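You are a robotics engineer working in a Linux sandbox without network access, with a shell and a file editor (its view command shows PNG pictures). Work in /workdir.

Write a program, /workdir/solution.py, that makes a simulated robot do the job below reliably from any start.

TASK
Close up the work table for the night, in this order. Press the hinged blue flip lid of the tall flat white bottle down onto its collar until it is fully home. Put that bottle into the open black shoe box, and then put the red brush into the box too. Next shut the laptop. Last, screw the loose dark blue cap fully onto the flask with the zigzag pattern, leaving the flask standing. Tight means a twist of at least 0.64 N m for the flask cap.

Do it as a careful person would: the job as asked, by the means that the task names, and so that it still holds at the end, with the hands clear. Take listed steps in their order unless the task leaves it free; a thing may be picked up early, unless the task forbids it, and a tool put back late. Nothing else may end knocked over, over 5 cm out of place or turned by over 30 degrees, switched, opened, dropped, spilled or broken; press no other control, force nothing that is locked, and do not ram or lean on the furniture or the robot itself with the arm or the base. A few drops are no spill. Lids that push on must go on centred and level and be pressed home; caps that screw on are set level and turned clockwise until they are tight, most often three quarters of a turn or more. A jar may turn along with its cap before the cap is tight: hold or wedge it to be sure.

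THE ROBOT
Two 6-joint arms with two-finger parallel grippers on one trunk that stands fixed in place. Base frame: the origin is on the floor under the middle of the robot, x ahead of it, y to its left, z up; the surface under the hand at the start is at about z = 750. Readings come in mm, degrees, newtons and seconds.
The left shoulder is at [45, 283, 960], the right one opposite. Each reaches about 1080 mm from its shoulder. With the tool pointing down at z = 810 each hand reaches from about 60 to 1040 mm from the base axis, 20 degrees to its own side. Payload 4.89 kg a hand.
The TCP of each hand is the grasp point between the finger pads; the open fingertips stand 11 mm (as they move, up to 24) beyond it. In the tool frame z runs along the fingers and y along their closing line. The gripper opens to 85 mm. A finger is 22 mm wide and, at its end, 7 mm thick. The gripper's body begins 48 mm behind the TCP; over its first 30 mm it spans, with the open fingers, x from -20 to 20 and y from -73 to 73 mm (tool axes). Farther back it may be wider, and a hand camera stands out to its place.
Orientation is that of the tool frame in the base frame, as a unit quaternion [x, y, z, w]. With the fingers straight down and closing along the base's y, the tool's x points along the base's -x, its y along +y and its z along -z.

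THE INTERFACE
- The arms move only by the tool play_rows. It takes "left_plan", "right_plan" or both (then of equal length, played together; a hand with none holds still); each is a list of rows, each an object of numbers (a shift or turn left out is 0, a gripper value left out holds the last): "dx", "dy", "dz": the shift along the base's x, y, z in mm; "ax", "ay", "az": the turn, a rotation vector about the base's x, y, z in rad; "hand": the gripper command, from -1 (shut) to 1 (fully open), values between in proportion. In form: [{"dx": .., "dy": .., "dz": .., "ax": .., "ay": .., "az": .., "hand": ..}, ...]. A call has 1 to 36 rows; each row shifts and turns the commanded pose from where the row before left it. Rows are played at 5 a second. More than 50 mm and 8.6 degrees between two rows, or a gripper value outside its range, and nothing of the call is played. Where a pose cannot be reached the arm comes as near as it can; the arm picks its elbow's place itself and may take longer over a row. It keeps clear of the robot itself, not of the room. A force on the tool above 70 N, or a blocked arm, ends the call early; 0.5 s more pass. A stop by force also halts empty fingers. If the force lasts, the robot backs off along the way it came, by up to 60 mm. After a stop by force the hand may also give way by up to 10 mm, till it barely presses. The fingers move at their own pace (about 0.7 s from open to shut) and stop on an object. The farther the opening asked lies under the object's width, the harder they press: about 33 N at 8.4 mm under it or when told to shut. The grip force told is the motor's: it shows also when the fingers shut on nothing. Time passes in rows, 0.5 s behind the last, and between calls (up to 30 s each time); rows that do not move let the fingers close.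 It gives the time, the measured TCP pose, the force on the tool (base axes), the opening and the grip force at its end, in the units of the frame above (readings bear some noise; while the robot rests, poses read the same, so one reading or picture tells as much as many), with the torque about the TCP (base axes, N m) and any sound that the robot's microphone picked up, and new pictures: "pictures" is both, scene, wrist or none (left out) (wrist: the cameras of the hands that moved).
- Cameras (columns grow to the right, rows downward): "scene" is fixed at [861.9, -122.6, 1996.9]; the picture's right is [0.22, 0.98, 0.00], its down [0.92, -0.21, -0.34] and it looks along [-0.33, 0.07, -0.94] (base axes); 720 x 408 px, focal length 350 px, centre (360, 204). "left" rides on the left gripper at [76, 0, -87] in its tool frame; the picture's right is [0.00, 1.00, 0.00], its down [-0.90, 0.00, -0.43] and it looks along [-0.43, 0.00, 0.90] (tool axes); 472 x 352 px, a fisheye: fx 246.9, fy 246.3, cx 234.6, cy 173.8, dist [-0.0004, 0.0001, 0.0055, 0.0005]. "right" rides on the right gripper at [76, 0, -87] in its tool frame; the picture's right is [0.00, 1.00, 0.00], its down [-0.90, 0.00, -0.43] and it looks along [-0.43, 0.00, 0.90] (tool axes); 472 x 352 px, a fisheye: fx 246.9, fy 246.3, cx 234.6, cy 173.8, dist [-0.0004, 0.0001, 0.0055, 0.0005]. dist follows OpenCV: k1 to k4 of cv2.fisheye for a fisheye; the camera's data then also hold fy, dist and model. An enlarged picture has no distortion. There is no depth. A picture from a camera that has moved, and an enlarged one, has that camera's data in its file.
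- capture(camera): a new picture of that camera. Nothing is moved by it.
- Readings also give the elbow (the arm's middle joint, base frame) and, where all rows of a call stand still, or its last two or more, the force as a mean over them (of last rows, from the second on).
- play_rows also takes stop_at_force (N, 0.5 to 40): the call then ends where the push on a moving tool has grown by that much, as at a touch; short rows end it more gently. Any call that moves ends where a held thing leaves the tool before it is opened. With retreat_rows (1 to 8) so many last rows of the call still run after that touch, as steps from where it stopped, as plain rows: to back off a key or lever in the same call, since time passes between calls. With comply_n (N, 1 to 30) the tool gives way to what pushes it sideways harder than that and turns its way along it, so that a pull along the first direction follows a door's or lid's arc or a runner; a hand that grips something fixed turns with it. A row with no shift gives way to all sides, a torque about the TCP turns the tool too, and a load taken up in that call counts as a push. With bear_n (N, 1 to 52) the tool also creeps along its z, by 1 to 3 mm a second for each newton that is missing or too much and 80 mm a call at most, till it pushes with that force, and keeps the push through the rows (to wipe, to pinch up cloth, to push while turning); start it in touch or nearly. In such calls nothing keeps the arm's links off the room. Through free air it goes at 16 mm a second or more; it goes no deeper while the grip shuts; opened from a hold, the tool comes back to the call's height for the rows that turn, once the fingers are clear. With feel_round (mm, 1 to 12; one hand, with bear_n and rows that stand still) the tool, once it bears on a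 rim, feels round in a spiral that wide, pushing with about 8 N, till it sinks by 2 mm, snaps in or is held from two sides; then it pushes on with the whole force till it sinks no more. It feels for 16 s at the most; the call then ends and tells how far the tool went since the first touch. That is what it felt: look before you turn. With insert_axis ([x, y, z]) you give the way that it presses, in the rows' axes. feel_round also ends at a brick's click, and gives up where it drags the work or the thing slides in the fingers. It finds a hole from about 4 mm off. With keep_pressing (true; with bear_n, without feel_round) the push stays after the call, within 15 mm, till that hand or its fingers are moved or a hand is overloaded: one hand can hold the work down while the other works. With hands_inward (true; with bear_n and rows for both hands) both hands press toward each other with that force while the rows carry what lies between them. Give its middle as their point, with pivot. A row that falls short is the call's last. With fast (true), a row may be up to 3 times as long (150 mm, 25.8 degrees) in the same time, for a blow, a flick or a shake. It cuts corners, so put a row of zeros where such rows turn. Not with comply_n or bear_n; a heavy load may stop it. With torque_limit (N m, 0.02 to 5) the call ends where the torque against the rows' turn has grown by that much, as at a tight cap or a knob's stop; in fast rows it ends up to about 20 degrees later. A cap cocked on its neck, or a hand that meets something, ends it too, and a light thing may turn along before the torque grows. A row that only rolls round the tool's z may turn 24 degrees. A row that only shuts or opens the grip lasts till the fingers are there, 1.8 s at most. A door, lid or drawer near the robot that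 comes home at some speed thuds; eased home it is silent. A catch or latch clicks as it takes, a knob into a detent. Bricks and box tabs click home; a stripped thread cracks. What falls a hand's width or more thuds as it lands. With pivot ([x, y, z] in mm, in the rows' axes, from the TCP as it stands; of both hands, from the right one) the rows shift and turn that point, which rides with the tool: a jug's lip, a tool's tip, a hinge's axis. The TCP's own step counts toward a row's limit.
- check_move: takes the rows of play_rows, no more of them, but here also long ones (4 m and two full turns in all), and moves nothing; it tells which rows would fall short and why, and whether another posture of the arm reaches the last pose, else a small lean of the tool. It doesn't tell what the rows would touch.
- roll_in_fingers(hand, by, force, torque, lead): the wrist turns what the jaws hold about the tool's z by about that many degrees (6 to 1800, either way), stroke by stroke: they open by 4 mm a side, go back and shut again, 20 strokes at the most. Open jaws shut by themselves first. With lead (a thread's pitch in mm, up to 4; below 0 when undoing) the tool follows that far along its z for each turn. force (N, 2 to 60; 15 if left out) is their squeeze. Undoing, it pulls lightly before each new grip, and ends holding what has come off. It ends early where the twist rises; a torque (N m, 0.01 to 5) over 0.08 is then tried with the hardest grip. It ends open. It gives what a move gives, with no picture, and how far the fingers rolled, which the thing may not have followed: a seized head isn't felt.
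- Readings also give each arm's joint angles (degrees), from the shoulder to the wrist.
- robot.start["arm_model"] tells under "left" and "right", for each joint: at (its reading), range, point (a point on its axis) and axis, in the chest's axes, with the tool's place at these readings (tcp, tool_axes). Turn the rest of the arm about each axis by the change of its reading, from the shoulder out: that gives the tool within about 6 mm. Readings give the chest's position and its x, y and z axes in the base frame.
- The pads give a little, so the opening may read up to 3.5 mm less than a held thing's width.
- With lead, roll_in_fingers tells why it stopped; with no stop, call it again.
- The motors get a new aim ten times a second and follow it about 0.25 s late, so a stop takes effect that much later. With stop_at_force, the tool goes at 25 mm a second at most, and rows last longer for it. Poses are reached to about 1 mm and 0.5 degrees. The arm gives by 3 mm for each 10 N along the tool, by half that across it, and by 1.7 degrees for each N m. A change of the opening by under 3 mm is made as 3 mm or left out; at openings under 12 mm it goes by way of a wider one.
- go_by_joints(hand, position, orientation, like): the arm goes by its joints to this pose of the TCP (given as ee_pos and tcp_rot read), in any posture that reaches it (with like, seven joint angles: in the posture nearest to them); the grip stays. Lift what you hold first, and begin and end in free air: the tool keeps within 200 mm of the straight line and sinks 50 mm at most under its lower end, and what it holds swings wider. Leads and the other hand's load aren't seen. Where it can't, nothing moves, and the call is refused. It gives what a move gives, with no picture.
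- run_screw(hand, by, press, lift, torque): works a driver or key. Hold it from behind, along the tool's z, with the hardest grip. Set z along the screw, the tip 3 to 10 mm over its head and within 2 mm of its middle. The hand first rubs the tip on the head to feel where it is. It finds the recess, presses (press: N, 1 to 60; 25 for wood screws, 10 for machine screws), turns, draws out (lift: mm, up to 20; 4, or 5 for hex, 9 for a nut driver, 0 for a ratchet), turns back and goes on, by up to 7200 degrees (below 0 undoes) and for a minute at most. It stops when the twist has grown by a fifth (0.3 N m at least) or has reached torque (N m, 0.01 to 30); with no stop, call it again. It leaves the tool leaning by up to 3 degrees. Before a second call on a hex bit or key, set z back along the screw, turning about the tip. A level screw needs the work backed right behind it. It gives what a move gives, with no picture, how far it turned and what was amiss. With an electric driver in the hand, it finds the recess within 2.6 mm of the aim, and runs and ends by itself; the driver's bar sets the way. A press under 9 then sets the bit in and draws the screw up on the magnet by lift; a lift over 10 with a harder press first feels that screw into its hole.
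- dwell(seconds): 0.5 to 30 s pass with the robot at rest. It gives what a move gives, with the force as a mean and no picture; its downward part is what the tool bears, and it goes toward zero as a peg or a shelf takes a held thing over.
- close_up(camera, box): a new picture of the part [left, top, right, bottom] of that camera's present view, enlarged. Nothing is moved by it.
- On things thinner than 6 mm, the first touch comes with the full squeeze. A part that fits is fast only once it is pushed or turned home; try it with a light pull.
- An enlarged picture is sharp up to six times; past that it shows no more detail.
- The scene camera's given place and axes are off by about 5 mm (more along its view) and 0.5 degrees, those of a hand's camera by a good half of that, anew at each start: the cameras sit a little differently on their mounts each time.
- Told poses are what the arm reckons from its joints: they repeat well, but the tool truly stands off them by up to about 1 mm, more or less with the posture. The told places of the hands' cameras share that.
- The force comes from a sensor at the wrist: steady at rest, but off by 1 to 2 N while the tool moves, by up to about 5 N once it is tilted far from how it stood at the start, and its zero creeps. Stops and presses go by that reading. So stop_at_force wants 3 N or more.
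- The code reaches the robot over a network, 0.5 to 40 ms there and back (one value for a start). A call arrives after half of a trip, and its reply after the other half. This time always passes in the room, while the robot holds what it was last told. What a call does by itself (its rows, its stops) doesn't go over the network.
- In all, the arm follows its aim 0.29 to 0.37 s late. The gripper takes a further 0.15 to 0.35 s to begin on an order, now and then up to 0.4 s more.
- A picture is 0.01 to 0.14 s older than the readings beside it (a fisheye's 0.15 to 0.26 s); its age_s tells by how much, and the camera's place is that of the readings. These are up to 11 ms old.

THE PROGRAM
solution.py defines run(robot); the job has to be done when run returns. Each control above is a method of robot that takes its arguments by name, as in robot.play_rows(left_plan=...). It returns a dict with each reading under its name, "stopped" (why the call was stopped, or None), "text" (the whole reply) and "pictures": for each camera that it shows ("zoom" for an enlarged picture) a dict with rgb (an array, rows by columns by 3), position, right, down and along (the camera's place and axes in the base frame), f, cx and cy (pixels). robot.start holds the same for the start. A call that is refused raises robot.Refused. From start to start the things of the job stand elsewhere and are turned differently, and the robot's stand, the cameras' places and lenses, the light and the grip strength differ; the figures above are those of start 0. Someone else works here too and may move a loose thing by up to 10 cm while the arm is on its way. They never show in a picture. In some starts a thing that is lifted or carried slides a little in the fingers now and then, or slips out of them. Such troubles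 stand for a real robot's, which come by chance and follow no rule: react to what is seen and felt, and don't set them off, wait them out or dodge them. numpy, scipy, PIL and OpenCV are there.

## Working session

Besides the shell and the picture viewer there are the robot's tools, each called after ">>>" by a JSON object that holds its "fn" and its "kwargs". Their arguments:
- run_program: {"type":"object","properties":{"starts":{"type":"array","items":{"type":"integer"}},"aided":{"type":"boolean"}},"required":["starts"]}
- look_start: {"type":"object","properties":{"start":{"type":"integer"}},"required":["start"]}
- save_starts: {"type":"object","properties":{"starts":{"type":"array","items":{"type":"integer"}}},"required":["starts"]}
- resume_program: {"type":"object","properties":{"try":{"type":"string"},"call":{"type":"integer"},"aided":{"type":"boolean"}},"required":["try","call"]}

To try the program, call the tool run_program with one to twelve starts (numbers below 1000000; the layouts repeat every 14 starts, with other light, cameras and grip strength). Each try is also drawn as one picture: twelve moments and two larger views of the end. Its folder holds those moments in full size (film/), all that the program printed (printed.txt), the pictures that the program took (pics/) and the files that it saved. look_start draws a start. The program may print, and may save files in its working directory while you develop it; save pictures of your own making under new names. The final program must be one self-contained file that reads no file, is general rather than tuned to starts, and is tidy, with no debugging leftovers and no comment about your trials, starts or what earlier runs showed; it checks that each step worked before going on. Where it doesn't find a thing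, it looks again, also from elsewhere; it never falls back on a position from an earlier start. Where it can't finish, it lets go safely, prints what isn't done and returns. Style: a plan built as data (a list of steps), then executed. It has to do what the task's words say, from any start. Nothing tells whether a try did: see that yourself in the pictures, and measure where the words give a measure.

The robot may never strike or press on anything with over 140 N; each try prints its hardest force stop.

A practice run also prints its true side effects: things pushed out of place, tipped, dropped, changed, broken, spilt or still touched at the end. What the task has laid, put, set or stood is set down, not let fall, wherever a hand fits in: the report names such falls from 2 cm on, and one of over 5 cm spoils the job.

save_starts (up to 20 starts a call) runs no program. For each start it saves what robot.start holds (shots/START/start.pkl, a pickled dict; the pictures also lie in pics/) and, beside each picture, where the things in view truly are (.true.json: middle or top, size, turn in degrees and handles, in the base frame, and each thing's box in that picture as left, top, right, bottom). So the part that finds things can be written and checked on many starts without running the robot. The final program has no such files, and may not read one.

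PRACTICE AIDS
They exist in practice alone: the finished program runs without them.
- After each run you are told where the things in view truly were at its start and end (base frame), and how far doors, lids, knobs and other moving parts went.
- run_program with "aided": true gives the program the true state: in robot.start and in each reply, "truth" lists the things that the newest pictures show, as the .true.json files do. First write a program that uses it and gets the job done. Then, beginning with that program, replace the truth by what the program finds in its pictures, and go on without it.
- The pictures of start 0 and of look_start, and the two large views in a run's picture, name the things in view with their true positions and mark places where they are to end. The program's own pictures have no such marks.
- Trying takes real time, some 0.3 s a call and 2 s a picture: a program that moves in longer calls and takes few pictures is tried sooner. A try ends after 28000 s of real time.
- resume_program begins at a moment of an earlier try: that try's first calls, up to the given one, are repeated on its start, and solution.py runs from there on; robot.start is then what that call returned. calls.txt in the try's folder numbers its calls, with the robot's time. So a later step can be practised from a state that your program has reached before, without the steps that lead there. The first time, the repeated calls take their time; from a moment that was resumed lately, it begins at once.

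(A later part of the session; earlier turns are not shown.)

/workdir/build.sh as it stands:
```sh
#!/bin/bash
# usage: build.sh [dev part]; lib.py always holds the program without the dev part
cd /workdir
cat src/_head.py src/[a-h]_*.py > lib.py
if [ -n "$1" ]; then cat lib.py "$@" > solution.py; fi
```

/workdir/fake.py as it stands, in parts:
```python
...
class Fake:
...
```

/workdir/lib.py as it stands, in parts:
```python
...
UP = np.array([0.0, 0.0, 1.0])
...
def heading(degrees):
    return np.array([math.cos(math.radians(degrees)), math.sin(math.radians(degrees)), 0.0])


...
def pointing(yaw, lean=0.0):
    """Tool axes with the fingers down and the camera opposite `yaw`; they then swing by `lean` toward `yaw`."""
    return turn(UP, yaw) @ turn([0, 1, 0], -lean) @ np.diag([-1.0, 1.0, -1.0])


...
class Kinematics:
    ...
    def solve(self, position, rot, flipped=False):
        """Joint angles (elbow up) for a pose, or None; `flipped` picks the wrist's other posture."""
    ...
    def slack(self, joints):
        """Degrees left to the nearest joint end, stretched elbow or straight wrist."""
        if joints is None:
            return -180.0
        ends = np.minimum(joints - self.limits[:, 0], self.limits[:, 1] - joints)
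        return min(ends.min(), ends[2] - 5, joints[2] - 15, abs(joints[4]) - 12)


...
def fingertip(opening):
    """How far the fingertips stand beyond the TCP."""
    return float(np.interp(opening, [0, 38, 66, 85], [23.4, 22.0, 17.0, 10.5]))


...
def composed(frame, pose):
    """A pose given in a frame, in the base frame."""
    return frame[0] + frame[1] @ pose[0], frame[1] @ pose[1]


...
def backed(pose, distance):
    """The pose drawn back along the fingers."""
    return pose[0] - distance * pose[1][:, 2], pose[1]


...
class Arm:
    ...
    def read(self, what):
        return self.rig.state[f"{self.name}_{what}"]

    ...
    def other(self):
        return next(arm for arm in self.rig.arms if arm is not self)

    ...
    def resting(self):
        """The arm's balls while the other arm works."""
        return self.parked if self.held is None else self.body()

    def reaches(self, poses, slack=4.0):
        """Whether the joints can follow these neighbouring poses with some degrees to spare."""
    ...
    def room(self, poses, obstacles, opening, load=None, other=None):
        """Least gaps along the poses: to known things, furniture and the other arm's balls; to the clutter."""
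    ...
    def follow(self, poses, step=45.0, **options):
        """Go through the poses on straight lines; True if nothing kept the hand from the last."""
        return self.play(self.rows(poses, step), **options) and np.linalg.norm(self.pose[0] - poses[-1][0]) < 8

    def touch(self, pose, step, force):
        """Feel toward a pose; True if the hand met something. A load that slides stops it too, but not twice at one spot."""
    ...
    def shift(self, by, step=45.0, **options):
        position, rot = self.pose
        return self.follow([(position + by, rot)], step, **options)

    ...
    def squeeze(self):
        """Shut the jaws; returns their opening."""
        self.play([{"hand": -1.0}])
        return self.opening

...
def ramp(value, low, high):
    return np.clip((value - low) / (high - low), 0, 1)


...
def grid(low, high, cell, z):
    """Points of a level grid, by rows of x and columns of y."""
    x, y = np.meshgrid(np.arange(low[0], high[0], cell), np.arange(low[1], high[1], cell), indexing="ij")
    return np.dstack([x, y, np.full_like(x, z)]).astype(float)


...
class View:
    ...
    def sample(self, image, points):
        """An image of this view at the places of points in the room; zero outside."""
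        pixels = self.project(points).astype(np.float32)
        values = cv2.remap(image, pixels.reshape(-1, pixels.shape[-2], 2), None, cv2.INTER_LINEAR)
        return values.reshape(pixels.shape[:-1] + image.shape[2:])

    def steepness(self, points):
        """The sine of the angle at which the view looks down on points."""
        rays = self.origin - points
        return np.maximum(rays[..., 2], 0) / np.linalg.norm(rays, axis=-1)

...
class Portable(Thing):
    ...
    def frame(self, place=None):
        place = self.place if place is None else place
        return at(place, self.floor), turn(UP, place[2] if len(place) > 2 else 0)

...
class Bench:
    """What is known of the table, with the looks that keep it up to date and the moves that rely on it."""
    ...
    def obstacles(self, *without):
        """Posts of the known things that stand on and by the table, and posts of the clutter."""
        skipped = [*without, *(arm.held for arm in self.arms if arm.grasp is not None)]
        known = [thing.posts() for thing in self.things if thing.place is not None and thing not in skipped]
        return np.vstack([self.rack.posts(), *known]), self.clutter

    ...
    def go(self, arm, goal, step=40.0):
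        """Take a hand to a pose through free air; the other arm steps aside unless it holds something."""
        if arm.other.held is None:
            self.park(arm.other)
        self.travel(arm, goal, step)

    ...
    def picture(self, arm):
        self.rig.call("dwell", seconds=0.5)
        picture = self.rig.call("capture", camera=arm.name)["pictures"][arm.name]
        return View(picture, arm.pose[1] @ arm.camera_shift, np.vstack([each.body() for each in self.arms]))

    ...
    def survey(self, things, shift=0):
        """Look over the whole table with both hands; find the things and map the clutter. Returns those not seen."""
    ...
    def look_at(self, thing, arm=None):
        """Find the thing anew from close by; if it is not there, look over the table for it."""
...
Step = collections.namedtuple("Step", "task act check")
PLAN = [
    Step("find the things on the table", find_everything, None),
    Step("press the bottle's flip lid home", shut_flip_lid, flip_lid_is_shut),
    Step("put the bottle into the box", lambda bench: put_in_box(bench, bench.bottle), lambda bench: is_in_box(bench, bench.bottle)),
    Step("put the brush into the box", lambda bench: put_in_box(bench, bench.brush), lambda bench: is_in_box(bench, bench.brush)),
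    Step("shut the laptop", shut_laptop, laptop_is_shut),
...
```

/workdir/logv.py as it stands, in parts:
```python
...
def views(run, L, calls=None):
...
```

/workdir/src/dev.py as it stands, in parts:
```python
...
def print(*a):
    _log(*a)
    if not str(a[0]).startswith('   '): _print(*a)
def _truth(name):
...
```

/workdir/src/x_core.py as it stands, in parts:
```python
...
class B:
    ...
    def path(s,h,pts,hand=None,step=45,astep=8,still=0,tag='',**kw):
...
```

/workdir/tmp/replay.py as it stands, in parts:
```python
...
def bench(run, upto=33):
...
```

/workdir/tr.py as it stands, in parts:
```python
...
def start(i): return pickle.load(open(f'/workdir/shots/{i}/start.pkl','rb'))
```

```bash
cd /workdir && cat src/g_cap.py src/h_plan.py src/dev.py tmp/resume.py tmp/x1.py tmp/x2.py tmp/replay.py tmp/dv.sh tmp/t46.py; cat logv.py
```

```text
# --------------------------------------------------------------------------- the flask's cap

def beside_mouth(arm, flask, turned):
    """A pose from which the camera looks down into the mouth."""
    yaw = arm.bearing(flask.position) + turned
    return flask.position + 70 * heading(yaw) + 70 * UP, pointing(yaw)


def stroke(arm, flask, height=25):
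    """Poses on the cap through one clockwise stroke of the wrist."""
    return [(flask.position + height * UP, pointing(arm.bearing(flask.position) + turned)) for turned in range(100, -121, -20)]


def rated_holds(bench, holder):
    """(rating, holder, pose) of the ways to hold the flask from the side, out of the way of the hand that turns."""
    flask, turner = bench.flask, holder.other
    busy = stroke(turner, flask)[::2] + [beside_mouth(turner, flask, turned) for turned in range(-80, 101, 45)]
    turning = min(bench.rating(turner, [pose, raised(pose, 60)], WIDEST, flask, bench.cap) for pose in busy)
    if turning == -math.inf:
        return []
    swept = np.vstack([turner.balls(pose, WIDEST) for pose in busy])
    over_cap = np.array([[*bench.cap.place, TABLE + 400, 90]])
    found = []
    for yaw, lean in itertools.product(range(0, 360, 10), (68, 60)):
        pose = backed((at(flask.place, TABLE + 110), pointing(yaw, lean)), 3)
        poses = [backed(pose, distance) for distance in np.linspace(0, flask.standoff, 4)]
        rating = bench.rating(holder, poses, WIDEST, flask, other=swept) + 0.3 * lean + turning
        if rating > -math.inf:
            rating += 0.3 * max(gap_to_posts(holder.balls(pose, WIDEST), over_cap), 0)
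        found.append((rating - 0.03 * apart(turner.model.base, bench.cap.place), holder, pose))
    return found


def hold_flask(bench, holder, pose):
    """Grip the flask while the other hand's camera watches it from above."""
    flask, turner = bench.flask, holder.other
    bench.go(turner, beside_mouth(turner, flask, -80))
    holder.open(WIDEST)
    bench.travel(holder, backed(pose, flask.standoff))
    grip(bench, holder, flask, pose, turner, bench.cap if bench.cap.floor > TABLE else flask)
    holder.holds(flask)


def release_flask(holder):
    holder.open(WIDEST)
    holder.follow([backed(holder.pose, holder.held.standoff)], 15)
    holder.holds(None)


def measure_mouth(bench, arm):
    """Look into the flask from two opposite sides; its true middle lies between the two sightings."""
    flask, sightings = bench.flask, []
    for turned in (-80, 100):
        bench.go(arm, beside_mouth(arm, flask, turned))
        sightings.append(flask.mouth(bench.close_up(arm, bench.picture(arm), flask.position, 55)))
        if sightings[-1] is None or apart(sightings[-1], flask.place) > 12:
            raise Failed("the flask's mouth cannot be seen clearly")
    flask.move_to(np.mean(sightings, axis=0)[:2])


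def take_cap(bench, arm):
    """Grip the cap twice, a quarter turn apart, so that it lies centred between the fingers, and lift it."""
    cap, choices = bench.cap, []
    for (_, grasp), quarter in itertools.product(cap.grasps(), (90, -90)):
        poses = [composed(cap.frame(), (grasp[0], turn(UP, quarter * part) @ grasp[1])) for part in (1, 0.5, 0)]
        wrist = abs(wrap(azimuth(-poses[-1][1][:, 0]) - arm.bearing(cap.position) - 100))
        choices.append((bench.rating(arm, [backed(poses[0], cap.standoff), *poses], WIDEST, cap) - 0.03 * wrist, poses, grasp))
    poses, grasp = best(choices, "take the cap")
    bench.go(arm, backed(poses[0], cap.standoff))
    grip(bench, arm, cap, poses[0])
    arm.open(WIDEST)
    arm.follow(poses[1:])
    arm.squeeze()
    lift(bench, arm, cap, grasp)


def set_cap_on(bench, arm):
    """Lower the held cap onto the mouth."""
    flask = bench.flask
    carry(bench, arm, stroke(arm, flask, 62)[0])
    arm.follow(stroke(arm, flask, 48)[:1], 7)
    still_held(arm)
    arm.settle(stroke(arm, flask, 48)[0], 0.3)
    touched = arm.touch(stroke(arm, flask, 12)[0], 2, 5)
    still_held(arm)
    print("   touched", touched, (arm.pose[0] - flask.position).round(1), arm.read("force"))
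    if not touched:
        raise Failed("the cap did not come down on the flask")
    arm.holds(None)
    bench.cap.rest_on(flask.place, flask.level)


def wind(arm, cap, degrees, rows, **options):
    """Turn the gripped cap clockwise and count how far; True if nothing stopped the hand."""
    before = arm.pose[1][:, 0]
    free = arm.play([{"az": -math.radians(degrees / rows)}] * rows, **options)
    cap.turned += degrees / 2 + wrap(-angle_about(UP, before, arm.pose[1][:, 0]) - degrees / 2)
    print("   wind", round(cap.turned), (arm.pose[0] - at(cap.place, cap.floor)).round(1), arm.read("force"), arm.read("moment"))
    return free


def regrip(bench, arm):
    """Open the jaws, swing the wrist back to the beginning of a stroke and grip the cap again."""
    poses = stroke(arm, bench.flask)
    arm.open(WIDEST)
    arm.follow(poses[int(np.argmax([np.trace(pose[1].T @ arm.pose[1]) for pose in poses]))::-1])
    zero = arm.twist()
    if not bench.cap.widths[0] <= arm.squeeze() <= bench.cap.widths[1]:
        raise Failed(f"the jaws shut to {arm.opening:.0f} mm, not on the cap")
    return zero


def tighten(arm, cap, zero, twist, degrees):
    """Turn the cap slowly by some degrees at most; True if it resisted with that twist."""
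    wind(arm, cap, degrees, 30, torque_limit=max(twist - (arm.twist() - zero), 0.1))
    return "torque" in (arm.rig.state["stopped"] or "")


def turn_cap(bench, arm):
    """Run the cap down stroke by stroke until it resists, then tighten it; returns the highest twist that it met."""
    cap, met = bench.cap, 0.0
    for _ in range(5):
        free = wind(arm, cap, 220, 36, bear_n=6, torque_limit=SEATED)
        zero = regrip(bench, arm)
        if not free:
            met = SEATED
            if any(tighten(arm, cap, zero, TIGHT, 18) for _ in range(3)):
                return SNUG if tighten(arm, cap, zero, SNUG, 10) else TIGHT
        if cap.turned > 600 and not met:
            break
    return met


def take_cap_off(bench, arm):
    """Turn a badly seated cap back and lift it off, unless it holds fast."""
    cap = bench.cap
    arm.open(WIDEST)
    arm.follow(stroke(arm, bench.flask))
    arm.squeeze()
    wind(arm, cap, -220, 36)
    if arm.shift(40 * UP, 4, stop_at_force=8):
        cap.rest_on(cap.place, TABLE)
        arm.holds(cap, (21.5 * UP, arm.pose[1]))


def screw_cap_on(bench):
    """One hand holds the flask; the other sets the cap on and turns it tight."""
    flask, cap = bench.flask, bench.cap
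    bench.refine_clutter(cap, bench.look_at(cap))
    on_flask = cap.floor > TABLE
    if on_flask:
        flask.move_to(cap.place)
    else:
        bench.refine_clutter(flask, bench.look_at(flask))
    holder, pose = best([hold for arm in bench.arms for hold in rated_holds(bench, arm)], "hold the flask and turn the cap")
    arm, holding = holder.other, holder.balls(pose, WIDEST)
    if not on_flask and rate_again(bench, arm, cap, cap.place, holding) < 30:
        mover, grasp = best(rated_grasps(bench, cap), "take the cap")
        pick(bench, mover, cap, grasp)
        lay_down(bench, mover, arm, holding)
        bench.look_at(cap)
    hold_flask(bench, holder, pose)
    if on_flask:
        bench.go(arm, stroke(arm, flask, 25 + cap.standoff)[0])
        grip(bench, arm, cap, stroke(arm, flask)[0])
    else:
        measure_mouth(bench, arm)
        take_cap(bench, arm)
        set_cap_on(bench, arm)
    try:
        twist = turn_cap(bench, arm)
        if not twist or cap.turned < 200:
            take_cap_off(bench, arm)
            raise Failed("the cap did not run onto its thread")
    finally:
        if arm.held is None:
            arm.open(WIDEST)
            arm.shift(60 * UP, 15)
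    release_flask(holder)
    if twist < TIGHT:
        raise Failed("the cap is not tight")
    print(f"  the cap met a twist of {twist} N m after {cap.turned:.0f} degrees")


def cap_is_on(bench):
    bench.look_at(bench.cap)
    return bench.cap.floor > TABLE and apart(bench.cap.place, bench.flask.place) < 15


# --------------------------------------------------------------------------- the plan

def find_everything(bench):
    missing = bench.things
    for shift in (0, 30, 60):
        missing = missing and bench.survey(missing, shift)
    if missing:
        raise Failed("not found: " + ", ".join(thing.name for thing in missing))


def let_go(bench):
    """Empty the hands: the flask stays where it stands, anything else is laid down."""
    for arm in bench.arms:
        if arm.held is bench.flask:
            release_flask(arm)
    for arm in bench.arms:
        if arm.held is not None:
            lay_down(bench, arm)


def clear_hands(bench):
    for arm in sorted(bench.arms, key=lambda arm: -arm.pose[0][2]):
        bench.park(arm)


Step = collections.namedtuple("Step", "task act check")

PLAN = [
    Step("find the things on the table", find_everything, None),
    Step("press the bottle's flip lid home", shut_flip_lid, flip_lid_is_shut),
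    Step("put the bottle into the box", lambda bench: put_in_box(bench, bench.bottle), lambda bench: is_in_box(bench, bench.bottle)),
    Step("put the brush into the box", lambda bench: put_in_box(bench, bench.brush), lambda bench: is_in_box(bench, bench.brush)),
    Step("shut the laptop", shut_laptop, laptop_is_shut),
    Step("screw the cap onto the flask", screw_cap_on, cap_is_on),
    Step("take the hands clear", clear_hands, None),
]


def carry_out(bench, step):
    """Attempt a step until its check passes; True if it did."""
    for _ in range(ATTEMPTS):
        try:
            let_go(bench)
            step.act(bench)
            if step.check is None or step.check(bench):
                return True
            print("  the check shows that it is not done")
        except (Failed, bench.rig.robot.Refused) as trouble:
            print(f"  {trouble}")
    return False


def run(robot):
    bench = Bench(robot)
    for number, step in enumerate(PLAN):
        print(f"{number + 1}. {step.task}")
        if not carry_out(bench, step):
            carry_out(bench, PLAN[-1])
            print("Not done: " + "; ".join(each.task for each in PLAN[number:-1] or PLAN[-1:]))
            return
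    print("Done.")


# ---- dev only
import pickle as _pk, time as _tm
_T = {}; _LOG = []; _N = [0]; _F = open('dev.txt', 'w'); _print = print
def _log(*a): _print(*a, file=_F, flush=True)
def print(*a):
    _log(*a)
    if not str(a[0]).startswith('   '): _print(*a)
def _truth(name):
    T = _T; P = lambda n: np.array(T[n]['centre'], float)
    try:
        if name == 'bottle': return np.array([*P('cream cleaner')[:2], T['cream cleaner']['yaw'] - 90, T['cream cleaner flip lid']['now']])
        if name == 'box': return np.array([*P('shoe box')[:2], T['shoe box']['yaw']])
        if name == 'brush': return np.array([*P('red sole brush')[:2], T['red sole brush']['yaw'] + 90])
        if name == 'laptop': return np.array([*T['laptop lid']['pivot'][:2], azimuth(np.cross(UP, T['laptop lid']['axis'])), T['laptop lid']['now']])
        if name == 'flask': return P('zigzag-patterned flask')[:2]
        if name == 'cap': return P('flask cap')[:2]
    except KeyError: return None
_WATCH = ('cream cleaner', 'shoe box', 'red sole brush', 'zigzag-patterned flask', 'flask cap', 'pump collar', 'steel bowl')
_call = Rig.call
def _logged(self, name, **a):
    r = _call(self, name, **a); _N[0] += 1
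    for t in r.get('truth', []):
        o = _T.get(t['name'])
        if o and t['name'] in _WATCH and t['name'] not in [dict(bottle='cream cleaner', brush='red sole brush', cap='flask cap').get(x.held.name) for x in self.arms if x.held] and (np.abs(np.subtract(o['centre'], t['centre'])).max() > 1.5 or abs(o.get('tilt', 0) - t.get('tilt', 0)) > 1 or abs(wrap(o['yaw'] - t['yaw'])) > 2):
            print(f"      [truth {_N[0]}] {t['name']} {o['centre']} -> {t['centre']} yaw {o['yaw']}->{t['yaw']} tilt {t.get('tilt')}")
        _T[t['name']] = t
    for arm in self.arms:
        if arm.held is not None and name == 'play_rows' and arm.name + '_plan' in a:
            t = _T[dict(bottle='cream cleaner', brush='red sole brush', cap='flask cap', flask='zigzag-patterned flask')[arm.held.name]] if _T else dict(centre=arm.pose[0])
            print(f"      [hold {_N[0]} t={r['time']}] {arm.held.name} tcp {arm.pose[0].round(0)} w {arm.opening} g {arm.read('gripper_force')} F {arm.read('force')} M {arm.read('moment')} in hand {(arm.pose[1].T @ (t['centre'] - arm.pose[0])).round(0)} tilt {t.get('tilt')}")
    heard = [x for x in r['text'].split('\n') if x.startswith('heard')]
    if r.get('stopped') or heard: print(f"      [call {_N[0]} t={r.get('time')}] {str(r.get('stopped'))[:110]} {heard or ''}")
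    if r.get('pictures'):
        _LOG.append((_N[0], name, a, r['pictures'], {k: v for k, v in self.state.items() if k not in ('pictures', 'truth')}, dict(_T), [(x.camera_shift, x.load) for x in self.arms]))
    return r
Rig.call = _logged
_find = Thing.find
def _found(self, views, *a, **k):
    ok = _find(self, views, *a, **k); t = _truth(self.name); e = ''
    if ok and t is not None:
        e = self.place[:len(t)] - t
        if len(e) > 2: e[2] = wrap(e[2], 180 if self.name == 'box' else 360)
        e = f'err {e.round(1)}'
    print(f"    [find {_N[0]}] {self.name} {len(views)}v {ok} q{self.quality:.2f} {None if self.place is None else self.place.round(0)} {e}")
    return ok
Thing.find = _found
_still = Thing.still_there
def _stilled(self, view, *a):
    ok = _still(self, view, *a)
    if not ok or self.quality < 0.4: print(f"    [still {_N[0]}] {self.name} {ok} q{self.quality:.2f}")
    return ok
Thing.still_there = _stilled
_best = best
def best(choices, what):
    choices = list(choices); c = max(choices, key=lambda e: e[0], default=(-math.inf,))
    print(f"    [best] {what}: {c[0]:.0f} of {sum(e[0] > -math.inf for e in choices)}/{len(choices)}", [e.name for e in c if isinstance(e, Arm)], [round(math.degrees(math.asin(e[1][2, 0]))) for e in c if isinstance(e, tuple) and np.shape(e[1]) == (3, 3)])
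    return _best(choices, what)
_run = run
def run(robot):
    np.set_printoptions(suppress=True, linewidth=200)
    for t in robot.start.get('truth', []): _T[t['name']] = t
    t0 = _tm.process_time()
    try: _run(robot)
    finally:
        _log('cpu', round(_tm.process_time() - t0)); _pk.dump(_LOG, open('log.pkl', 'wb'))

# ---- dev: resume harness
import sys as _sys; _sys.path.insert(0, '/workdir')
import tr as _tr
_run2 = run
def run(robot):
    st = dict(_tr.start(0)); pics = st['pictures']; first = Rig.__init__
    st0 = dict(st); st.update(robot.start); st['pictures'] = pics
    def init(self, r):
        class R: start = st0
        first(self, R); self.robot = r; self.state.update({k: v for k, v in st.items() if k != 'pictures'})
        for a in self.arms:
            a.model = Kinematics(st0['arm_model'][a.name], np.array(st['chest position']))
    Rig.__init__ = init
    for t in _tr_truth(robot): _T[t['name']] = t
    PLAN[1:] = STEPS
    _run2(robot)
def _tr_truth(robot): return robot.start.get('truth', [])
def _x(bench):
    bench.refine_clutter(bench.brush, bench.look_at(bench.brush))
    print(' grasps', [round(g[0]) for g in rated_grasps(bench, bench.brush)[:3]])
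    draw_out(bench, bench.brush)
    bench.refine_clutter(bench.brush, bench.look_at(bench.brush))
    print(' grasps', bench.brush.place, [round(g[0]) for g in rated_grasps(bench, bench.brush)[:3]])
ATTEMPTS = 1
STEPS = [Step('x', _x, None), PLAN[3], PLAN[-1]]
def _x(bench):
    bench.refine_clutter(bench.brush, bench.look_at(bench.brush))
PLAN[1:] = [Step('x', _x, None)]
"""dev: a Bench rebuilt from a run's pictures"""
import sys; sys.path.insert(0,'/workdir')
import lib as L, logv, numpy as np, cv2, tr, fake, data
np.set_printoptions(precision=1,suppress=True,linewidth=200)
def bench(run, upto=33):
    vs=logv.views(run,L); i=int(run.split('start')[-1])
    b=L.Bench(fake.Fake(tr.start(i%14),L.Kinematics))
    sv=[v for v in vs if v.n<=upto]; it=iter(sv)
    class A:
        pass
    b.SURVEY=[(400,400,0)]*((len(sv)+1)//2); b.picture=lambda arm: next(it,sv[-1]); go=b.go; b.go=lambda *a:None
    b.survey(b.things); b.go=go; del b.SURVEY
    return b,vs
def draw(b,centre,half=200,scale=2,extra=()):
    im=np.full((2*half*scale,2*half*scale,3),255,np.uint8)
    px=lambda p:(int((p[1]-centre[1]+half)*scale),int((p[0]-centre[0]+half)*scale))
    known,cl=b.obstacles()
    for p in cl[np.argsort(cl[:,2])]:
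        c=cv2.applyColorMap(np.uint8([[np.clip((p[2]-750)*1.3,0,255)]]),cv2.COLORMAP_JET)[0,0].tolist(); cv2.circle(im,px(p),int(p[3]*scale),c,-1)
    for p in known: cv2.circle(im,px(p),int(p[3]*scale),(90,90,90),1)
    for p in extra: cv2.circle(im,px(p),int(p[3]*scale),(255,0,255),1)
    return im
#!/bin/bash
# dv.sh RUN_START FROM TO : filtered dev log
sed -n "/^${2:-1}\./,/^${3:-9}\./p" /workdir/runs/$1/dev.txt | grep -v "force on the tool changed" | sed 's/the commanded pose.*one//; s/ M \[[^]]*\]//; s/^ *//' | cut -c1-${W:-160}
import sys; sys.path.insert(0,"/workdir/tmp")
from replay import *
ims=[]
for run,a in (('025_start35',range(63,72)),('022_start28',range(175,186))):
    b,vs=bench(run); cl=[v for v in vs if v.n in a]; print([v.n for v in cl])
    b.brush.place=np.array(data.truths(cl[-1].T,L)['brush']); b.refine_clutter(b.brush,cl[-3:]); T=cl[-1].T
    ims.append(draw(b,b.brush.place,extra=[(*T['steel bowl']['centre'],113),(*T['pump collar']['centre'],25)],half=180))
    if '025' in run: print([(v.n,v.pose[0],v.pose[1][:,2]) for v in vs[-2:]])
cv2.imwrite('tmp/m.png',np.hstack(ims))
"""dev: rebuild views from a run's log.pkl"""
import pickle, glob, numpy as np, tr
def load(run):
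    d=glob.glob(f'/workdir/runs/{run}*')[0] if not run.startswith('runs') else run
    return pickle.load(open(d+'/log.pkl','rb')), int(d.split('start')[-1].split('_')[0])
def views(run, L, calls=None):
    log,i=load(run); st=tr.start(i%14)
    class R: start=st
    rig=L.Rig(R); vs=[]
    for n,name,args,pics,state,T,extra in log:
        if calls is not None and n not in calls: continue
        rig.state.update(state)
        for a,(s,l) in zip(rig.arms,extra): a.camera_shift,a.load=s,l
        arm=[a for a in rig.arms if a.name==args['camera']][0] if args.get('camera') in ('left','right') else None
        for k,p in pics.items():
            v=L.View(p, arm.pose[1]@arm.camera_shift if arm else np.zeros(3), [] if k=='zoom' else np.vstack([a.body() for a in rig.arms]))
            v.n=n; v.raw=p['rgb']; v.T=T; v.pose=arm.pose if arm else None; v.kind=k; v.state=state
            vs.append(v)
    return vs
```

View /workdir/start0/pics/000_scene.png

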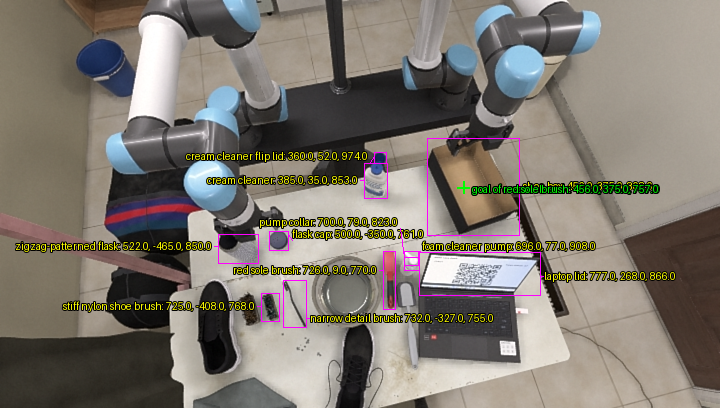

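```bash
cd /workdir && ls runs | tail -30; cat tmp/t45.py; cat data.py tr.py fake.py; tmp/dv.sh 025_start35 1 9 | head -60
```

```text
019_start7
020_start11
020_start2
020_start4
020_start6
020_start7
021_start0
021_start1
021_start2
021_start3
021_start4
021_start5
021_start6
021_start8
022_start28
022_start32
022_start33
022_start35
022_start37
022_start38
022_start39
022_start40
022_start41
023_start33
024_start35
025_start35
026_start28
026_start35
026_start4
026_start6
import sys; sys.path.insert(0,'/workdir')
import lib as L, logv, numpy as np, itertools
from scipy.spatial import cKDTree
np.set_printoptions(precision=0,suppress=True,linewidth=200)
def world(T):
    c=lambda n:np.array(T[n]['centre'],float); pts={}
    b=c('steel bowl'); pts['bowl']=np.vstack([L.ring(L.at(b,z),r,count=200) for z,r in zip(np.linspace(750,846,25),np.interp(np.linspace(750,846,25),[750,775,810,842,846],[62,85,100,108,113]))])
    p=c('pump collar'); pts['pump']=np.vstack([L.ring(L.at(p,z),25 if z<880 else 20,count=40) for z in range(750,923,4)]+[L.ring(L.at(c('foam cleaner pump'),z),24,count=40) for z in (905,915,922)])
    for n,t in T.items():
        if ('trainer' in n and 'tongue' not in n) or 'scouring' in n:
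            s=np.array(t['size']); R=L.turn(L.UP,t['yaw'])
            g=np.array(list(itertools.product(*[np.linspace(-x/2,x/2,int(x/5)+1) for x in s])))
            if 'trainer' in n: g=g[(g[:,0]/s[0]*2)**4+(g[:,1]/s[1]*2)**4<1]
            pts[n[:12]]=g@R.T+c(n)
    lp=L.Laptop(); lid=T['laptop lid']; lp.place=np.array([*lid['pivot'][:2],L.azimuth(np.cross(L.UP,lid['axis'])),111])
    al,ac,_=lp.lid_axes(lp.place,111); pts['lid']=np.array([lp.position+a*al+b*ac for a in range(0,218,6) for b in range(-156,157,6)])
    return {k:cKDTree(v) for k,v in pts.items()}
def gaps(W,pose,opening):
    B=np.vstack([L.placed(L.gripper_balls(opening),L.backed(pose,d)) for d in (0,25,50)])
    g={k:(t.query(B[:,:3])[0]-B[:,3]).min() for k,t in W.items()}; g['table']=(B[:,2]-B[:,3]).min()-750+10
    return g
if __name__=='__main__':
  for run,n in (('022_start28',185),('022_start35',164)):
    v=logv.views(run,L,[n])[0]; T=v.T; W=world(T)
    if n==185: print({k:(t['centre'],t['size'],t['yaw']) for k,t in T.items() if 'size' in t and ('trainer' in k or 'brush' in k or 'bowl' in k) and 'tongue' not in k})
    fr=(L.at(T['red sole brush']['centre'],750),L.turn(L.UP,T['red sole brush']['yaw']+90)); res=[]
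    for along,lean,roll,yaw in itertools.product((-70,-50,-30,-10,8,45,65,84),(-45,-30,-15,0,15,30,45,60),(-30,-20,-10,0,10,20,30),(0,180)):
        z=36 if along>20 else 32+0.22*along+4; op=50 if along>20 else 34
        pose=L.composed(fr,(np.array([along,0,z]),L.turn([1,0,0],roll)@L.turn([0,1,0],lean)@L.pointing(yaw)))
        g=gaps(W,pose,op); k=min(g,key=g.get); res.append((round(g[k]),k,along,lean,roll,yaw))
    for al in (-70,-50,-30,-10,8,45,65,84): print(run,sorted([r for r in res if r[2]==al],reverse=True)[:3], 'no roll',max(r for r in res if r[2]==al and r[4]==0))
import glob,pickle
def load(i):
    return pickle.load(open(glob.glob(f'/workdir/runs/01[34]_start{i}/data.pkl')[0],'rb'))
ALL=range(14,28)
import numpy as np, tr
def views(i, L, tags=None):
    out,T=load(i); st=tr.start(i%14)
    class R: start=st
    rig=L.Rig(R); vs=[]
    for tag,arm,pic,state in out:
        if tags and tag not in tags: continue
        rig.state.update(state)
        v=L.View(pic,np.zeros(3),np.vstack([a.body() for a in rig.arms])); v.tag=tag; v.arm=arm; v.raw=pic['rgb']
        v.pose=[a for a in rig.arms if a.name==arm][0].pose
        vs.append(v)
    return vs,T
def truths(T,L):
    P=lambda n:np.array(T[n]['centre'],float)
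    lid=T['laptop lid']; f=np.cross([0,0,1],lid['axis']); 
    return dict(bottle=[*P('cream cleaner')[:2],T['cream cleaner']['yaw']-90,110], box=[*P('shoe box')[:2],T['shoe box']['yaw']],
      brush=[*P('red sole brush')[:2],T['red sole brush']['yaw']+90], laptop=[*lid['pivot'][:2],L.azimuth(f),111],
      flask=P('zigzag-patterned flask')[:2],cap=P('flask cap')[:2])
import json,glob,pickle
def truth(i):
    d={}
    for c in ('scene','left','right'):
        for t in json.load(open(f'/workdir/shots/{i}/pics/000_{c}.true.json'))['things']:
            d.setdefault(t['name'],t)
    return d
def start(i): return pickle.load(open(f'/workdir/shots/{i}/start.pkl','rb'))
"""kinematic stand-in for the robot (dev only)"""
import numpy as np, copy
from scipy.spatial.transform import Rotation
class Fake:
    class Refused(Exception): pass
    def __init__(s, start, K):
        s.start=start; s.st=dict(start); s.K={n:K(start['arm_model'][n],np.array(start['chest position'])) for n in ('left','right')}; s.rows=0; s.log=[]
    def play_rows(s, left_plan=None, right_plan=None, **k):
        for n,pl in (('left',left_plan),('right',right_plan)):
            if not pl: continue
            assert len(pl)<=36
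            p=np.array(s.st[n+'_ee_pos'],float); R=Rotation.from_quat(s.st[n+'_tcp_rot'])
            for r in pl:
                d=np.array([r.get(a,0) for a in ('dx','dy','dz')]); w=np.array([r.get(a,0) for a in ('ax','ay','az')])
                assert np.linalg.norm(d)<=50 and np.degrees(np.linalg.norm(w))<=8.6,(d,w)
                p=p+d; R=Rotation.from_rotvec(w)*R; s.rows+=1
                if 'hand' in r: s.st[n+'_grip_width']=(r['hand']+1)*42.5
            q=s.K[n].solve(p,R.as_matrix()); j=np.zeros(7); j[s.K[n].real]=q
            s.st.update({n+'_ee_pos':p.tolist(),n+'_tcp_rot':R.as_quat().tolist(),n+'_joint angles':j.tolist()})
        s.st['stopped']=None
        return dict(s.st)
    def dwell(s,seconds): return dict(s.st)
    def capture(s,camera): return dict(s.st)
1. find the things on the table
[find 31] bottle 10v False q0.00 None 
[find 31] box 10v True q0.82 [397. 341. 136.] err [-1.1  2.6  0.2]
[find 31] brush 10v True q0.51 [737. -19. 169.] err [-0.7  2.1  0.3]
[find 31] laptop 10v True q0.88 [765. 253. -16. 111.] err [-4.  -3.8  0.1  0.4]
[find 31] flask 10v True q0.91 [470. -91.] err [-0.  -0.4]
[find 31] cap 10v True q0.86 [ 450. -351.] err [ 0.2 -0.6]
[find 62] bottle 10v True q0.80 [326. 411.  68.  10.] err [ -0.1   4.7 -65.7  10.1]
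2. x
[find 71] brush 3v True q0.82 [738. -21. 169.] err [ 0.4 -0.4 -0.4]
grasps [-69, -69, -69]
[best] slide the brush out: -47 of 175/216 ['right'] []
the fingers did not come down on the brush
Not done: x; put the brush into the box
cpu 17
```

```bash
cd /workdir && ls runs/025_start35 runs/025_start35/pics | head -50; python3 tmp/t45.py; python3 - <<'E'
import lib as L, logv, cv2, numpy as np
vs=logv.views('025_start35',L,range(63,90))
print([v.n for v in vs])
cv2.imwrite('tmp/m.png',np.vstack([np.hstack([v.raw for v in vs[:2]]),np.hstack([v.raw for v in vs[2:4]])])[...,::-1])
E
```

```text
runs/025_start35:
calls.txt
dev.txt
film
film.png
log.pkl
pics
printed.txt
solution.py

runs/025_start35/pics:
196_right.json
196_right.png
199_right.json
199_right.png
202_right.json
202_right.png
205_right.json
205_right.png
209_right.json
209_right.png
212_right.json
212_right.png
216_left.json
216_left.png
220_left.json
220_left.png
223_left.json
223_left.png
226_left.json
226_left.png
229_left.json
229_left.png
233_left.json
233_left.png
236_left.json
236_left.png
239_left.json
239_left.png
242_left.json
242_left.png
245_left.json
245_left.png
250_right.json
250_right.png
253_right.json
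253_right.png
256_right.json
256_right.png
259_right.json
{'red sole brush': ([806.0, -21.0, 770.0], [37.0, 192.0, 40.0], 79.0), 'steel bowl': ([737.0, -144.0, 798.0], [226.0, 223.0, 96.0], 90.0), 'narrow detail brush': ([732.0, -327.0, 755.0], [16.0, 172.0, 10.0], 107.0), 'stiff nylon shoe brush': ([725.0, -408.0, 768.0], [31.0, 92.0, 36.0], 99.0), 'long-handled scouring brush': ([882.0, 38.0, 767.0], [62.0, 280.0, 37.0], 83.0), 'black right trainer': ([976.0, -170.0, 811.0], [112.0, 305.0, 122.0], 68.0), 'horsehair shoe brush': ([721.0, -476.0, 772.0], [41.0, 98.0, 44.0], 99.0)}
022_start28 [(-6, 'black right ', -70, 15, 0, 180), (-6, 'black right ', -70, 15, 0, 0), (-7, 'long-handled', -70, 0, 10, 180)] no roll (-6, 'black right ', -70, 15, 0, 180)
022_start28 [(-4, 'long-handled', -50, 15, 10, 180), (-4, 'long-handled', -50, 15, 10, 0), (-4, 'long-handled', -50, 0, 10, 180)] no roll (-5, 'bowl', -50, 15, 0, 180)
022_start28 [(-2, 'long-handled', -30, -15, 10, 180), (-2, 'long-handled', -30, -15, 10, 0), (-4, 'bowl', -30, 0, 10, 180)] no roll (-9, 'bowl', -30, 0, 0, 180)
022_start28 [(0, 'long-handled', -10, -30, 10, 180), (0, 'long-handled', -10, -30, 10, 0), (-5, 'long-handled', -10, 15, 20, 0)] no roll (-9, 'black right ', -10, -30, 0, 180)
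022_start28 [(-3, 'long-handled', 8, -30, 20, 180), (-3, 'long-handled', 8, -30, 20, 0), (-3, 'bowl', 8, -15, 20, 180)] no roll (-12, 'bowl', 8, 15, 0, 180)
022_start28 [(-10, 'bowl', 45, -15, 20, 180), (-10, 'bowl', 45, -15, 20, 0), (-10, 'bowl', 45, -30, 20, 180)] no roll (-13, 'bowl', 45, 60, 0, 180)
022_start28 [(-2, 'bowl', 65, 60, -30, 180), (-2, 'bowl', 65, 60, -30, 0), (-7, 'bowl', 65, 60, -20, 180)] no roll (-12, 'bowl', 65, 30, 0, 180)
022_start28 [(-1, 'long-handled', 84, 60, -30, 180), (-1, 'long-handled', 84, 60, -30, 0), (-3, 'bowl', 84, 45, -30, 180)] no roll (-9, 'pump', 84, 60, 0, 180)
022_start35 [(-7, 'long-handled', -70, 0, 10, 180), (-7, 'long-handled', -70, 0, 10, 0), (-8, 'long-handled', -70, 15, 10, 180)] no roll (-8, 'bowl', -70, 15, 0, 180)
022_start35 [(-4, 'long-handled', -50, -15, 10, 180), (-4, 'long-handled', -50, -15, 10, 0), (-6, 'bowl', -50, 0, 10, 180)] no roll (-9, 'bowl', -50, 0, 0, 180)
022_start35 [(-3, 'black right ', -30, -30, 10, 180), (-3, 'black right ', -30, -30, 10, 0), (-6, 'long-handled', -30, 0, 20, 180)] no roll (-11, 'bowl', -30, -15, 0, 180)
022_start35 [(-5, 'long-handled', -10, -30, 20, 180), (-5, 'long-handled', -10, -30, 20, 0), (-5, 'bowl', -10, -15, 20, 180)] no roll (-12, 'bowl', -10, 0, 0, 180)
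022_start35 [(-7, 'long-handled', 8, -15, 30, 180), (-7, 'long-handled', 8, -15, 30, 0), (-7, 'bowl', 8, 0, 30, 0)] no roll (-10, 'bowl', 8, -30, 0, 180)
022_start35 [(-6, 'bowl', 45, 60, -30, 180), (-6, 'bowl', 45, 60, -30, 0), (-11, 'bowl', 45, 60, -20, 180)] no roll (-12, 'bowl', 45, 60, 0, 180)
022_start35 [(0, 'long-handled', 65, 60, -30, 180), (0, 'long-handled', 65, 60, -30, 0), (-3, 'long-handled', 65, 60, -10, 180)] no roll (-7, 'pump', 65, 60, 0, 180)
022_start35 [(10, 'pump', 84, 60, -30, 0), (9, 'table', 84, 60, -30, 180), (8, 'bowl', 84, 45, -30, 180)] no roll (-4, 'pump', 84, 60, 0, 180)
[65, 68, 71, 74]
```

View /workdir/tmp/m.png

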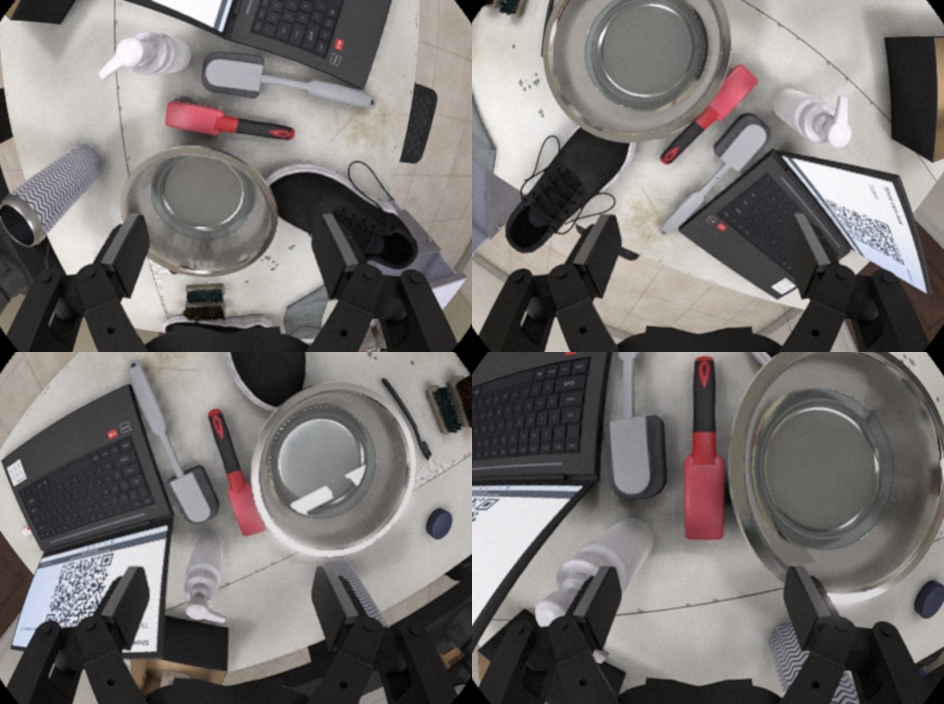

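```bash
cd /workdir && cat res.sh; cat > tmp/x1.py <<'E'

def _x(bench):
    brush = bench.brush
    bench.look_at(brush)
    arm = bench.arms[1]
    head = composed(brush.frame(), (np.array([62.0, 0, 40]), np.eye(3)))[0]
    for yaw in (90, -90):
        rot = pointing(brush.place[2] + yaw)
        print(yaw, 'camera at', (rot @ arm.camera).round(0), [a.reaches([(head + 30 * UP, rot)]) for a in bench.arms])
    rot = [pointing(brush.place[2] + yaw) for yaw in (90, -90) if (pointing(brush.place[2] + yaw) @ arm.camera)[1] < 0][0]
    pose = backed((head, rot), fingertip(0))
    bench.go(arm, backed(pose, 150))
    bench.picture(arm)
    arm.squeeze()
    print(arm.follow([backed(pose, 20)], 10, stop_at_force=3), arm.pose[0] - pose[0])
    print(arm.touch(backed(pose, -12), 3, 3), arm.pose[0] - pose[0], arm.read('force'))
    for k in range(4):
        print(arm.shift(40 * heading(brush.place[2]), 5, bear_n=5, stop_at_force=12), (arm.pose[0] - pose[0]).round(1), arm.read('force'), _truth('brush'))
        bench.picture(arm)
    arm.follow([backed(arm.pose, 100)], 15)
    bench.picture(arm)
    print(_truth('brush'))
def _f(bench):
    bench.survey(bench.things)
ATTEMPTS = 1
PLAN[0] = Step('f', _f, None)
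STEPS = [Step('x', _x, None), PLAN[-1]]
E
./build.sh src/dev.py tmp/resume.py tmp/x1.py; python3 - <<'E'
import lib as L, fake, tr, numpy as np
b=L.Bench(fake.Fake(tr.start(0),L.Kinematics))
a=b.arms[0]
for x,y,yaw in [(830,60,-165),(830,260,-155),(800,100,-165),(780,100,-150),(800,260,-150),(830,260,150),(830,60,150),(780,60,140)]:
    for z in (410,):
        p=np.array([x,y,750+z]),L.pointing(yaw)
        j=a.model.solve(*p); print(x,y,yaw,None if j is None else j.round(0),a.model.slack(j), a.room([p],b.obstacles(),85,other=a.other.resting()))
E
```

```text
#!/bin/bash
# newest run folder
ls -d runs/* | sort | tail -${1:-1}
830 60 -165 None -180.0 [-inf -inf]
830 260 -155 [   2.   48.   18.   66.   90. -153.] 3.1335853578720076 [-inf -inf]
800 100 -165 None -180.0 [-inf -inf]
780 100 -150 [  14.   49.   17.   66.   90. -136.] 1.996205413211868 [-inf -inf]
800 260 -150 [   2.   39.   34.   73.   90. -148.] 18.66921836566641 [45. 45.]
830 260 150 [  2.  48.  18.  66.  90. 152.] 3.0755124532591225 [-inf -inf]
830 60 150 None -180.0 [-inf -inf]
780 60 140 None -180.0 [-inf -inf]
```

>>> {"fn": "resume_program", "kwargs": {"try": "022_start35", "call": 164, "aided": true}}

```text
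start 35: the program ran to its end; ended at 385 s after 64 calls; force stops 0; side effects: none; picture: runs/027_start35/film.png
truly, at the start (base frame, mm): cream cleaner flip lid middle [309.0, 92.0, 974.0], turned to 110.0 degrees (shut 0.0, open 150.0); cream cleaner middle [339.0, 94.0, 853.0], turned 93.0 degrees; shoe box middle [398.0, 338.0, 808.0], turned -44.0 degrees; red sole brush middle [676.0, 9.0, 770.0], turned 78.0 degrees; laptop lid middle [728.0, 268.0, 866.0], turned to 111.0 degrees (shut 0.0, open 111.0); zigzag-patterned flask middle [470.0, -91.0, 850.0], turned -54.0 degrees; foam cleaner pump middle [646.0, 77.0, 908.0], slid to -0.0 (shut 0.0, open 13.0); pump collar middle [650.0, 79.0, 823.0], turned -60.0 degrees; steel bowl middle [687.0, -144.0, 798.0], turned 90.0 degrees; foam cleaner bottle middle [650.0, 79.0, 812.0], turned -60.0 degrees; flask cap middle [450.0, -350.0, 761.0], turned 90.0 degrees; narrow detail brush middle [682.0, -327.0, 755.0], turned 107.0 degrees
truly, at the end (base frame, mm): cream cleaner flip lid middle [326.0, 407.0, 964.0], turned to -0.0 degrees (shut 0.0, open 150.0); cream cleaner middle [326.0, 406.0, 857.0], turned -136.0 degrees; shoe box middle [398.0, 338.0, 808.0], turned -44.0 degrees; red sole brush middle [580.0, 11.0, 770.0], turned 79.0 degrees; laptop lid middle [728.0, 268.0, 866.0], turned to 111.0 degrees (shut 0.0, open 111.0); zigzag-patterned flask middle [470.0, -91.0, 850.0], turned -53.0 degrees
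truly, parts that move: cream cleaner flip lid turns from 0 (shut) to 150 (open) degrees: 110 at the start, -0 to 110 on the way, -0 at the end; laptop lid turns from 0 (shut) to 111 (open) degrees: 111 at the start, 111 to 111 on the way, 111 at the end; foam cleaner pump slides from 0 (shut) to 13 (open) mm: -0 at the start, -0 to -0 on the way, -0 at the end; laptop grave key slides from 0 (shut) to 2 (open) mm: -0 at the start, -0 to -0 on the way, -0 at the end; laptop esc key slides from 0 (shut) to 2 (open) mm: -0 at the start, -0 to -0 on the way, -0 at the end; laptop tab key slides from 0 (shut) to 2 (open) mm: -0 at the start, -0 to -0 on the way, -0 at the end; tongue of the black right trainer turns from 0 (shut) to 50 (open) degrees: -0 at the start, -0 to -0 on the way, -0 at the end; laptop caps key slides from 0 (shut) to 2 (open) mm: -0 at the start, -0 to -0 on the way, -0 at the end
1. f
2. x
90 camera at [15. 74. 86.] [True, True]
-90 camera at [-15. -74.  86.] [True, True]
True [-0.14424818  0.27958799 20.        ]
True [ 0.05575182  0.47958799 -1.2       ] [-0.1, -0.3, 0.6]
True [-38.8   8.5  -1.2] [2.1, -1.6, 6.3] [699. -13. 169.]
True [-79.   16.8  -1.3] [1.7, -1.3, 4.4] [659.  -5. 169.]
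True [-117.8   24.8   -1.3] [2.1, -0.5, 4.1] [620.   3. 169.]
True [-157.8   32.5   -1.1] [2.0, -1.0, 4.0] [580.  11. 169.]
[580.  11. 169.]
3. take the hands clear
Done.
```

```bash
cd /workdir && cat > tmp/t47.py <<'E'
import sys; sys.path.insert(0,"/workdir/tmp")
from replay import *
import glob,time
def edges(view):
    level=np.log(view.grey+0.1)
    return L.ramp(np.hypot(*np.gradient(level)),0.01,0.06)*view.seen
def find(views,z=846,R=112,cell=3):
    pts=L.grid(*L.WORK_AREA,cell,z)
    tr_=[v.sample(v.seen,pts)*v.steepness(pts)**4 for v in views]
    g=[np.gradient(v.sample(np.log(v.grey+0.1),pts)) for v in views]
    # oriented edge tensor
    n=int(R/cell)+3; off=L.grid((-n,-n),(n+1,n+1),1,0)*cell; r=np.hypot(off[...,0],off[...,1]); k=np.exp(-((r-R)/2.0)**2); k/=k.sum(); a=np.arctan2(off[...,1],off[...,0])
    z2=0
    for t,(gx,gy) in zip(tr_,g):
        c=gx+1j*gy; z2=z2+t*c*c/(np.abs(c)**2+0.04**2)
    z2=z2/(sum(tr_)+0.05)
    s=cv2.filter2D(z2.real.astype(np.float32),-1,(k*np.cos(2*a)).astype(np.float32))+cv2.filter2D(z2.imag.astype(np.float32),-1,(k*np.sin(2*a)).astype(np.float32))
    i=np.unravel_index(s.argmax(),s.shape); best=s.max(); s[np.linalg.norm(pts-pts[i],axis=2)<60]=0
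    return pts[i][:2],best,s.max()
for run in sorted(glob.glob('runs/02[12]_start*')):
    run=run.split('/')[1]
    vs=logv.views(run,L,range(34)); T=vs[-1].T
    out=[]
    for z,R in ((846,112),(843,110),(846,109)):
        p,b,s2=find(vs,z,R); out.append(f"{p-T['steel bowl']['centre'][:2]} {b:.2f} {s2:.2f}")
    print(run,len(vs),*out,sep=' | ')
E
python3 tmp/t47.py
```

```text
021_start0 | 10 | [3. 3.] 0.65 0.20 | [6. 3.] 0.62 0.20 | [3. 6.] 0.61 0.20
021_start1 | 10 | [-1.  4.] 0.66 0.18 | [-1.  4.] 0.62 0.18 | [-1.  4.] 0.59 0.19
021_start2 | 10 | [ 2. -2.] 0.61 0.22 | [ 2. -2.] 0.63 0.23 | [ 2. -2.] 0.61 0.25
021_start3 | 10 | [5. 0.] 0.56 0.26 | [5. 0.] 0.58 0.26 | [5. 0.] 0.55 0.26
021_start4 | 10 | [2. 1.] 0.68 0.24 | [5. 1.] 0.65 0.28 | [2. 1.] 0.64 0.31
021_start5 | 10 | [ 2. -2.] 0.68 0.21 | [ 5. -2.] 0.58 0.21 | [2. 1.] 0.56 0.21
021_start6 | 10 | [-1.  3.] 0.69 0.23 | [-1.  3.] 0.65 0.22 | [-1.  3.] 0.62 0.23
021_start8 | 10 | [0. 4.] 0.64 0.20 | [0. 4.] 0.67 0.20 | [0. 4.] 0.65 0.20
022_start28 | 10 | [ 0. -2.] 0.67 0.20 | [3. 1.] 0.60 0.21 | [3. 1.] 0.61 0.22
022_start32 | 10 | [-1.  2.] 0.59 0.25 | [ 2. -1.] 0.58 0.28 | [-1.  2.] 0.59 0.30
022_start33 | 10 | [-1.  4.] 0.68 0.18 | [-1.  1.] 0.62 0.19 | [-1.  1.] 0.59 0.19
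022_start35 | 10 | [-1.  1.] 0.66 0.19 | [-1.  1.] 0.60 0.20 | [-1. -2.] 0.58 0.19
022_start37 | 10 | [2. 5.] 0.66 0.25 | [2. 8.] 0.58 0.24 | [-1.  8.] 0.57 0.30
022_start38 | 10 | [-1. -2.] 0.71 0.19 | [ 2. -2.] 0.63 0.19 | [-1. -2.] 0.59 0.18
022_start39 | 10 | [0. 0.] 0.65 0.19 | [0. 3.] 0.62 0.19 | [-3.  3.] 0.61 0.18
022_start40 | 10 | [5. 1.] 0.58 0.22 | [ 5. -2.] 0.56 0.21 | [ 5. -2.] 0.57 0.20
022_start41 | 10 | [ 0. -2.] 0.60 0.19 | [3. 1.] 0.55 0.19 | [0. 1.] 0.54 0.19
```

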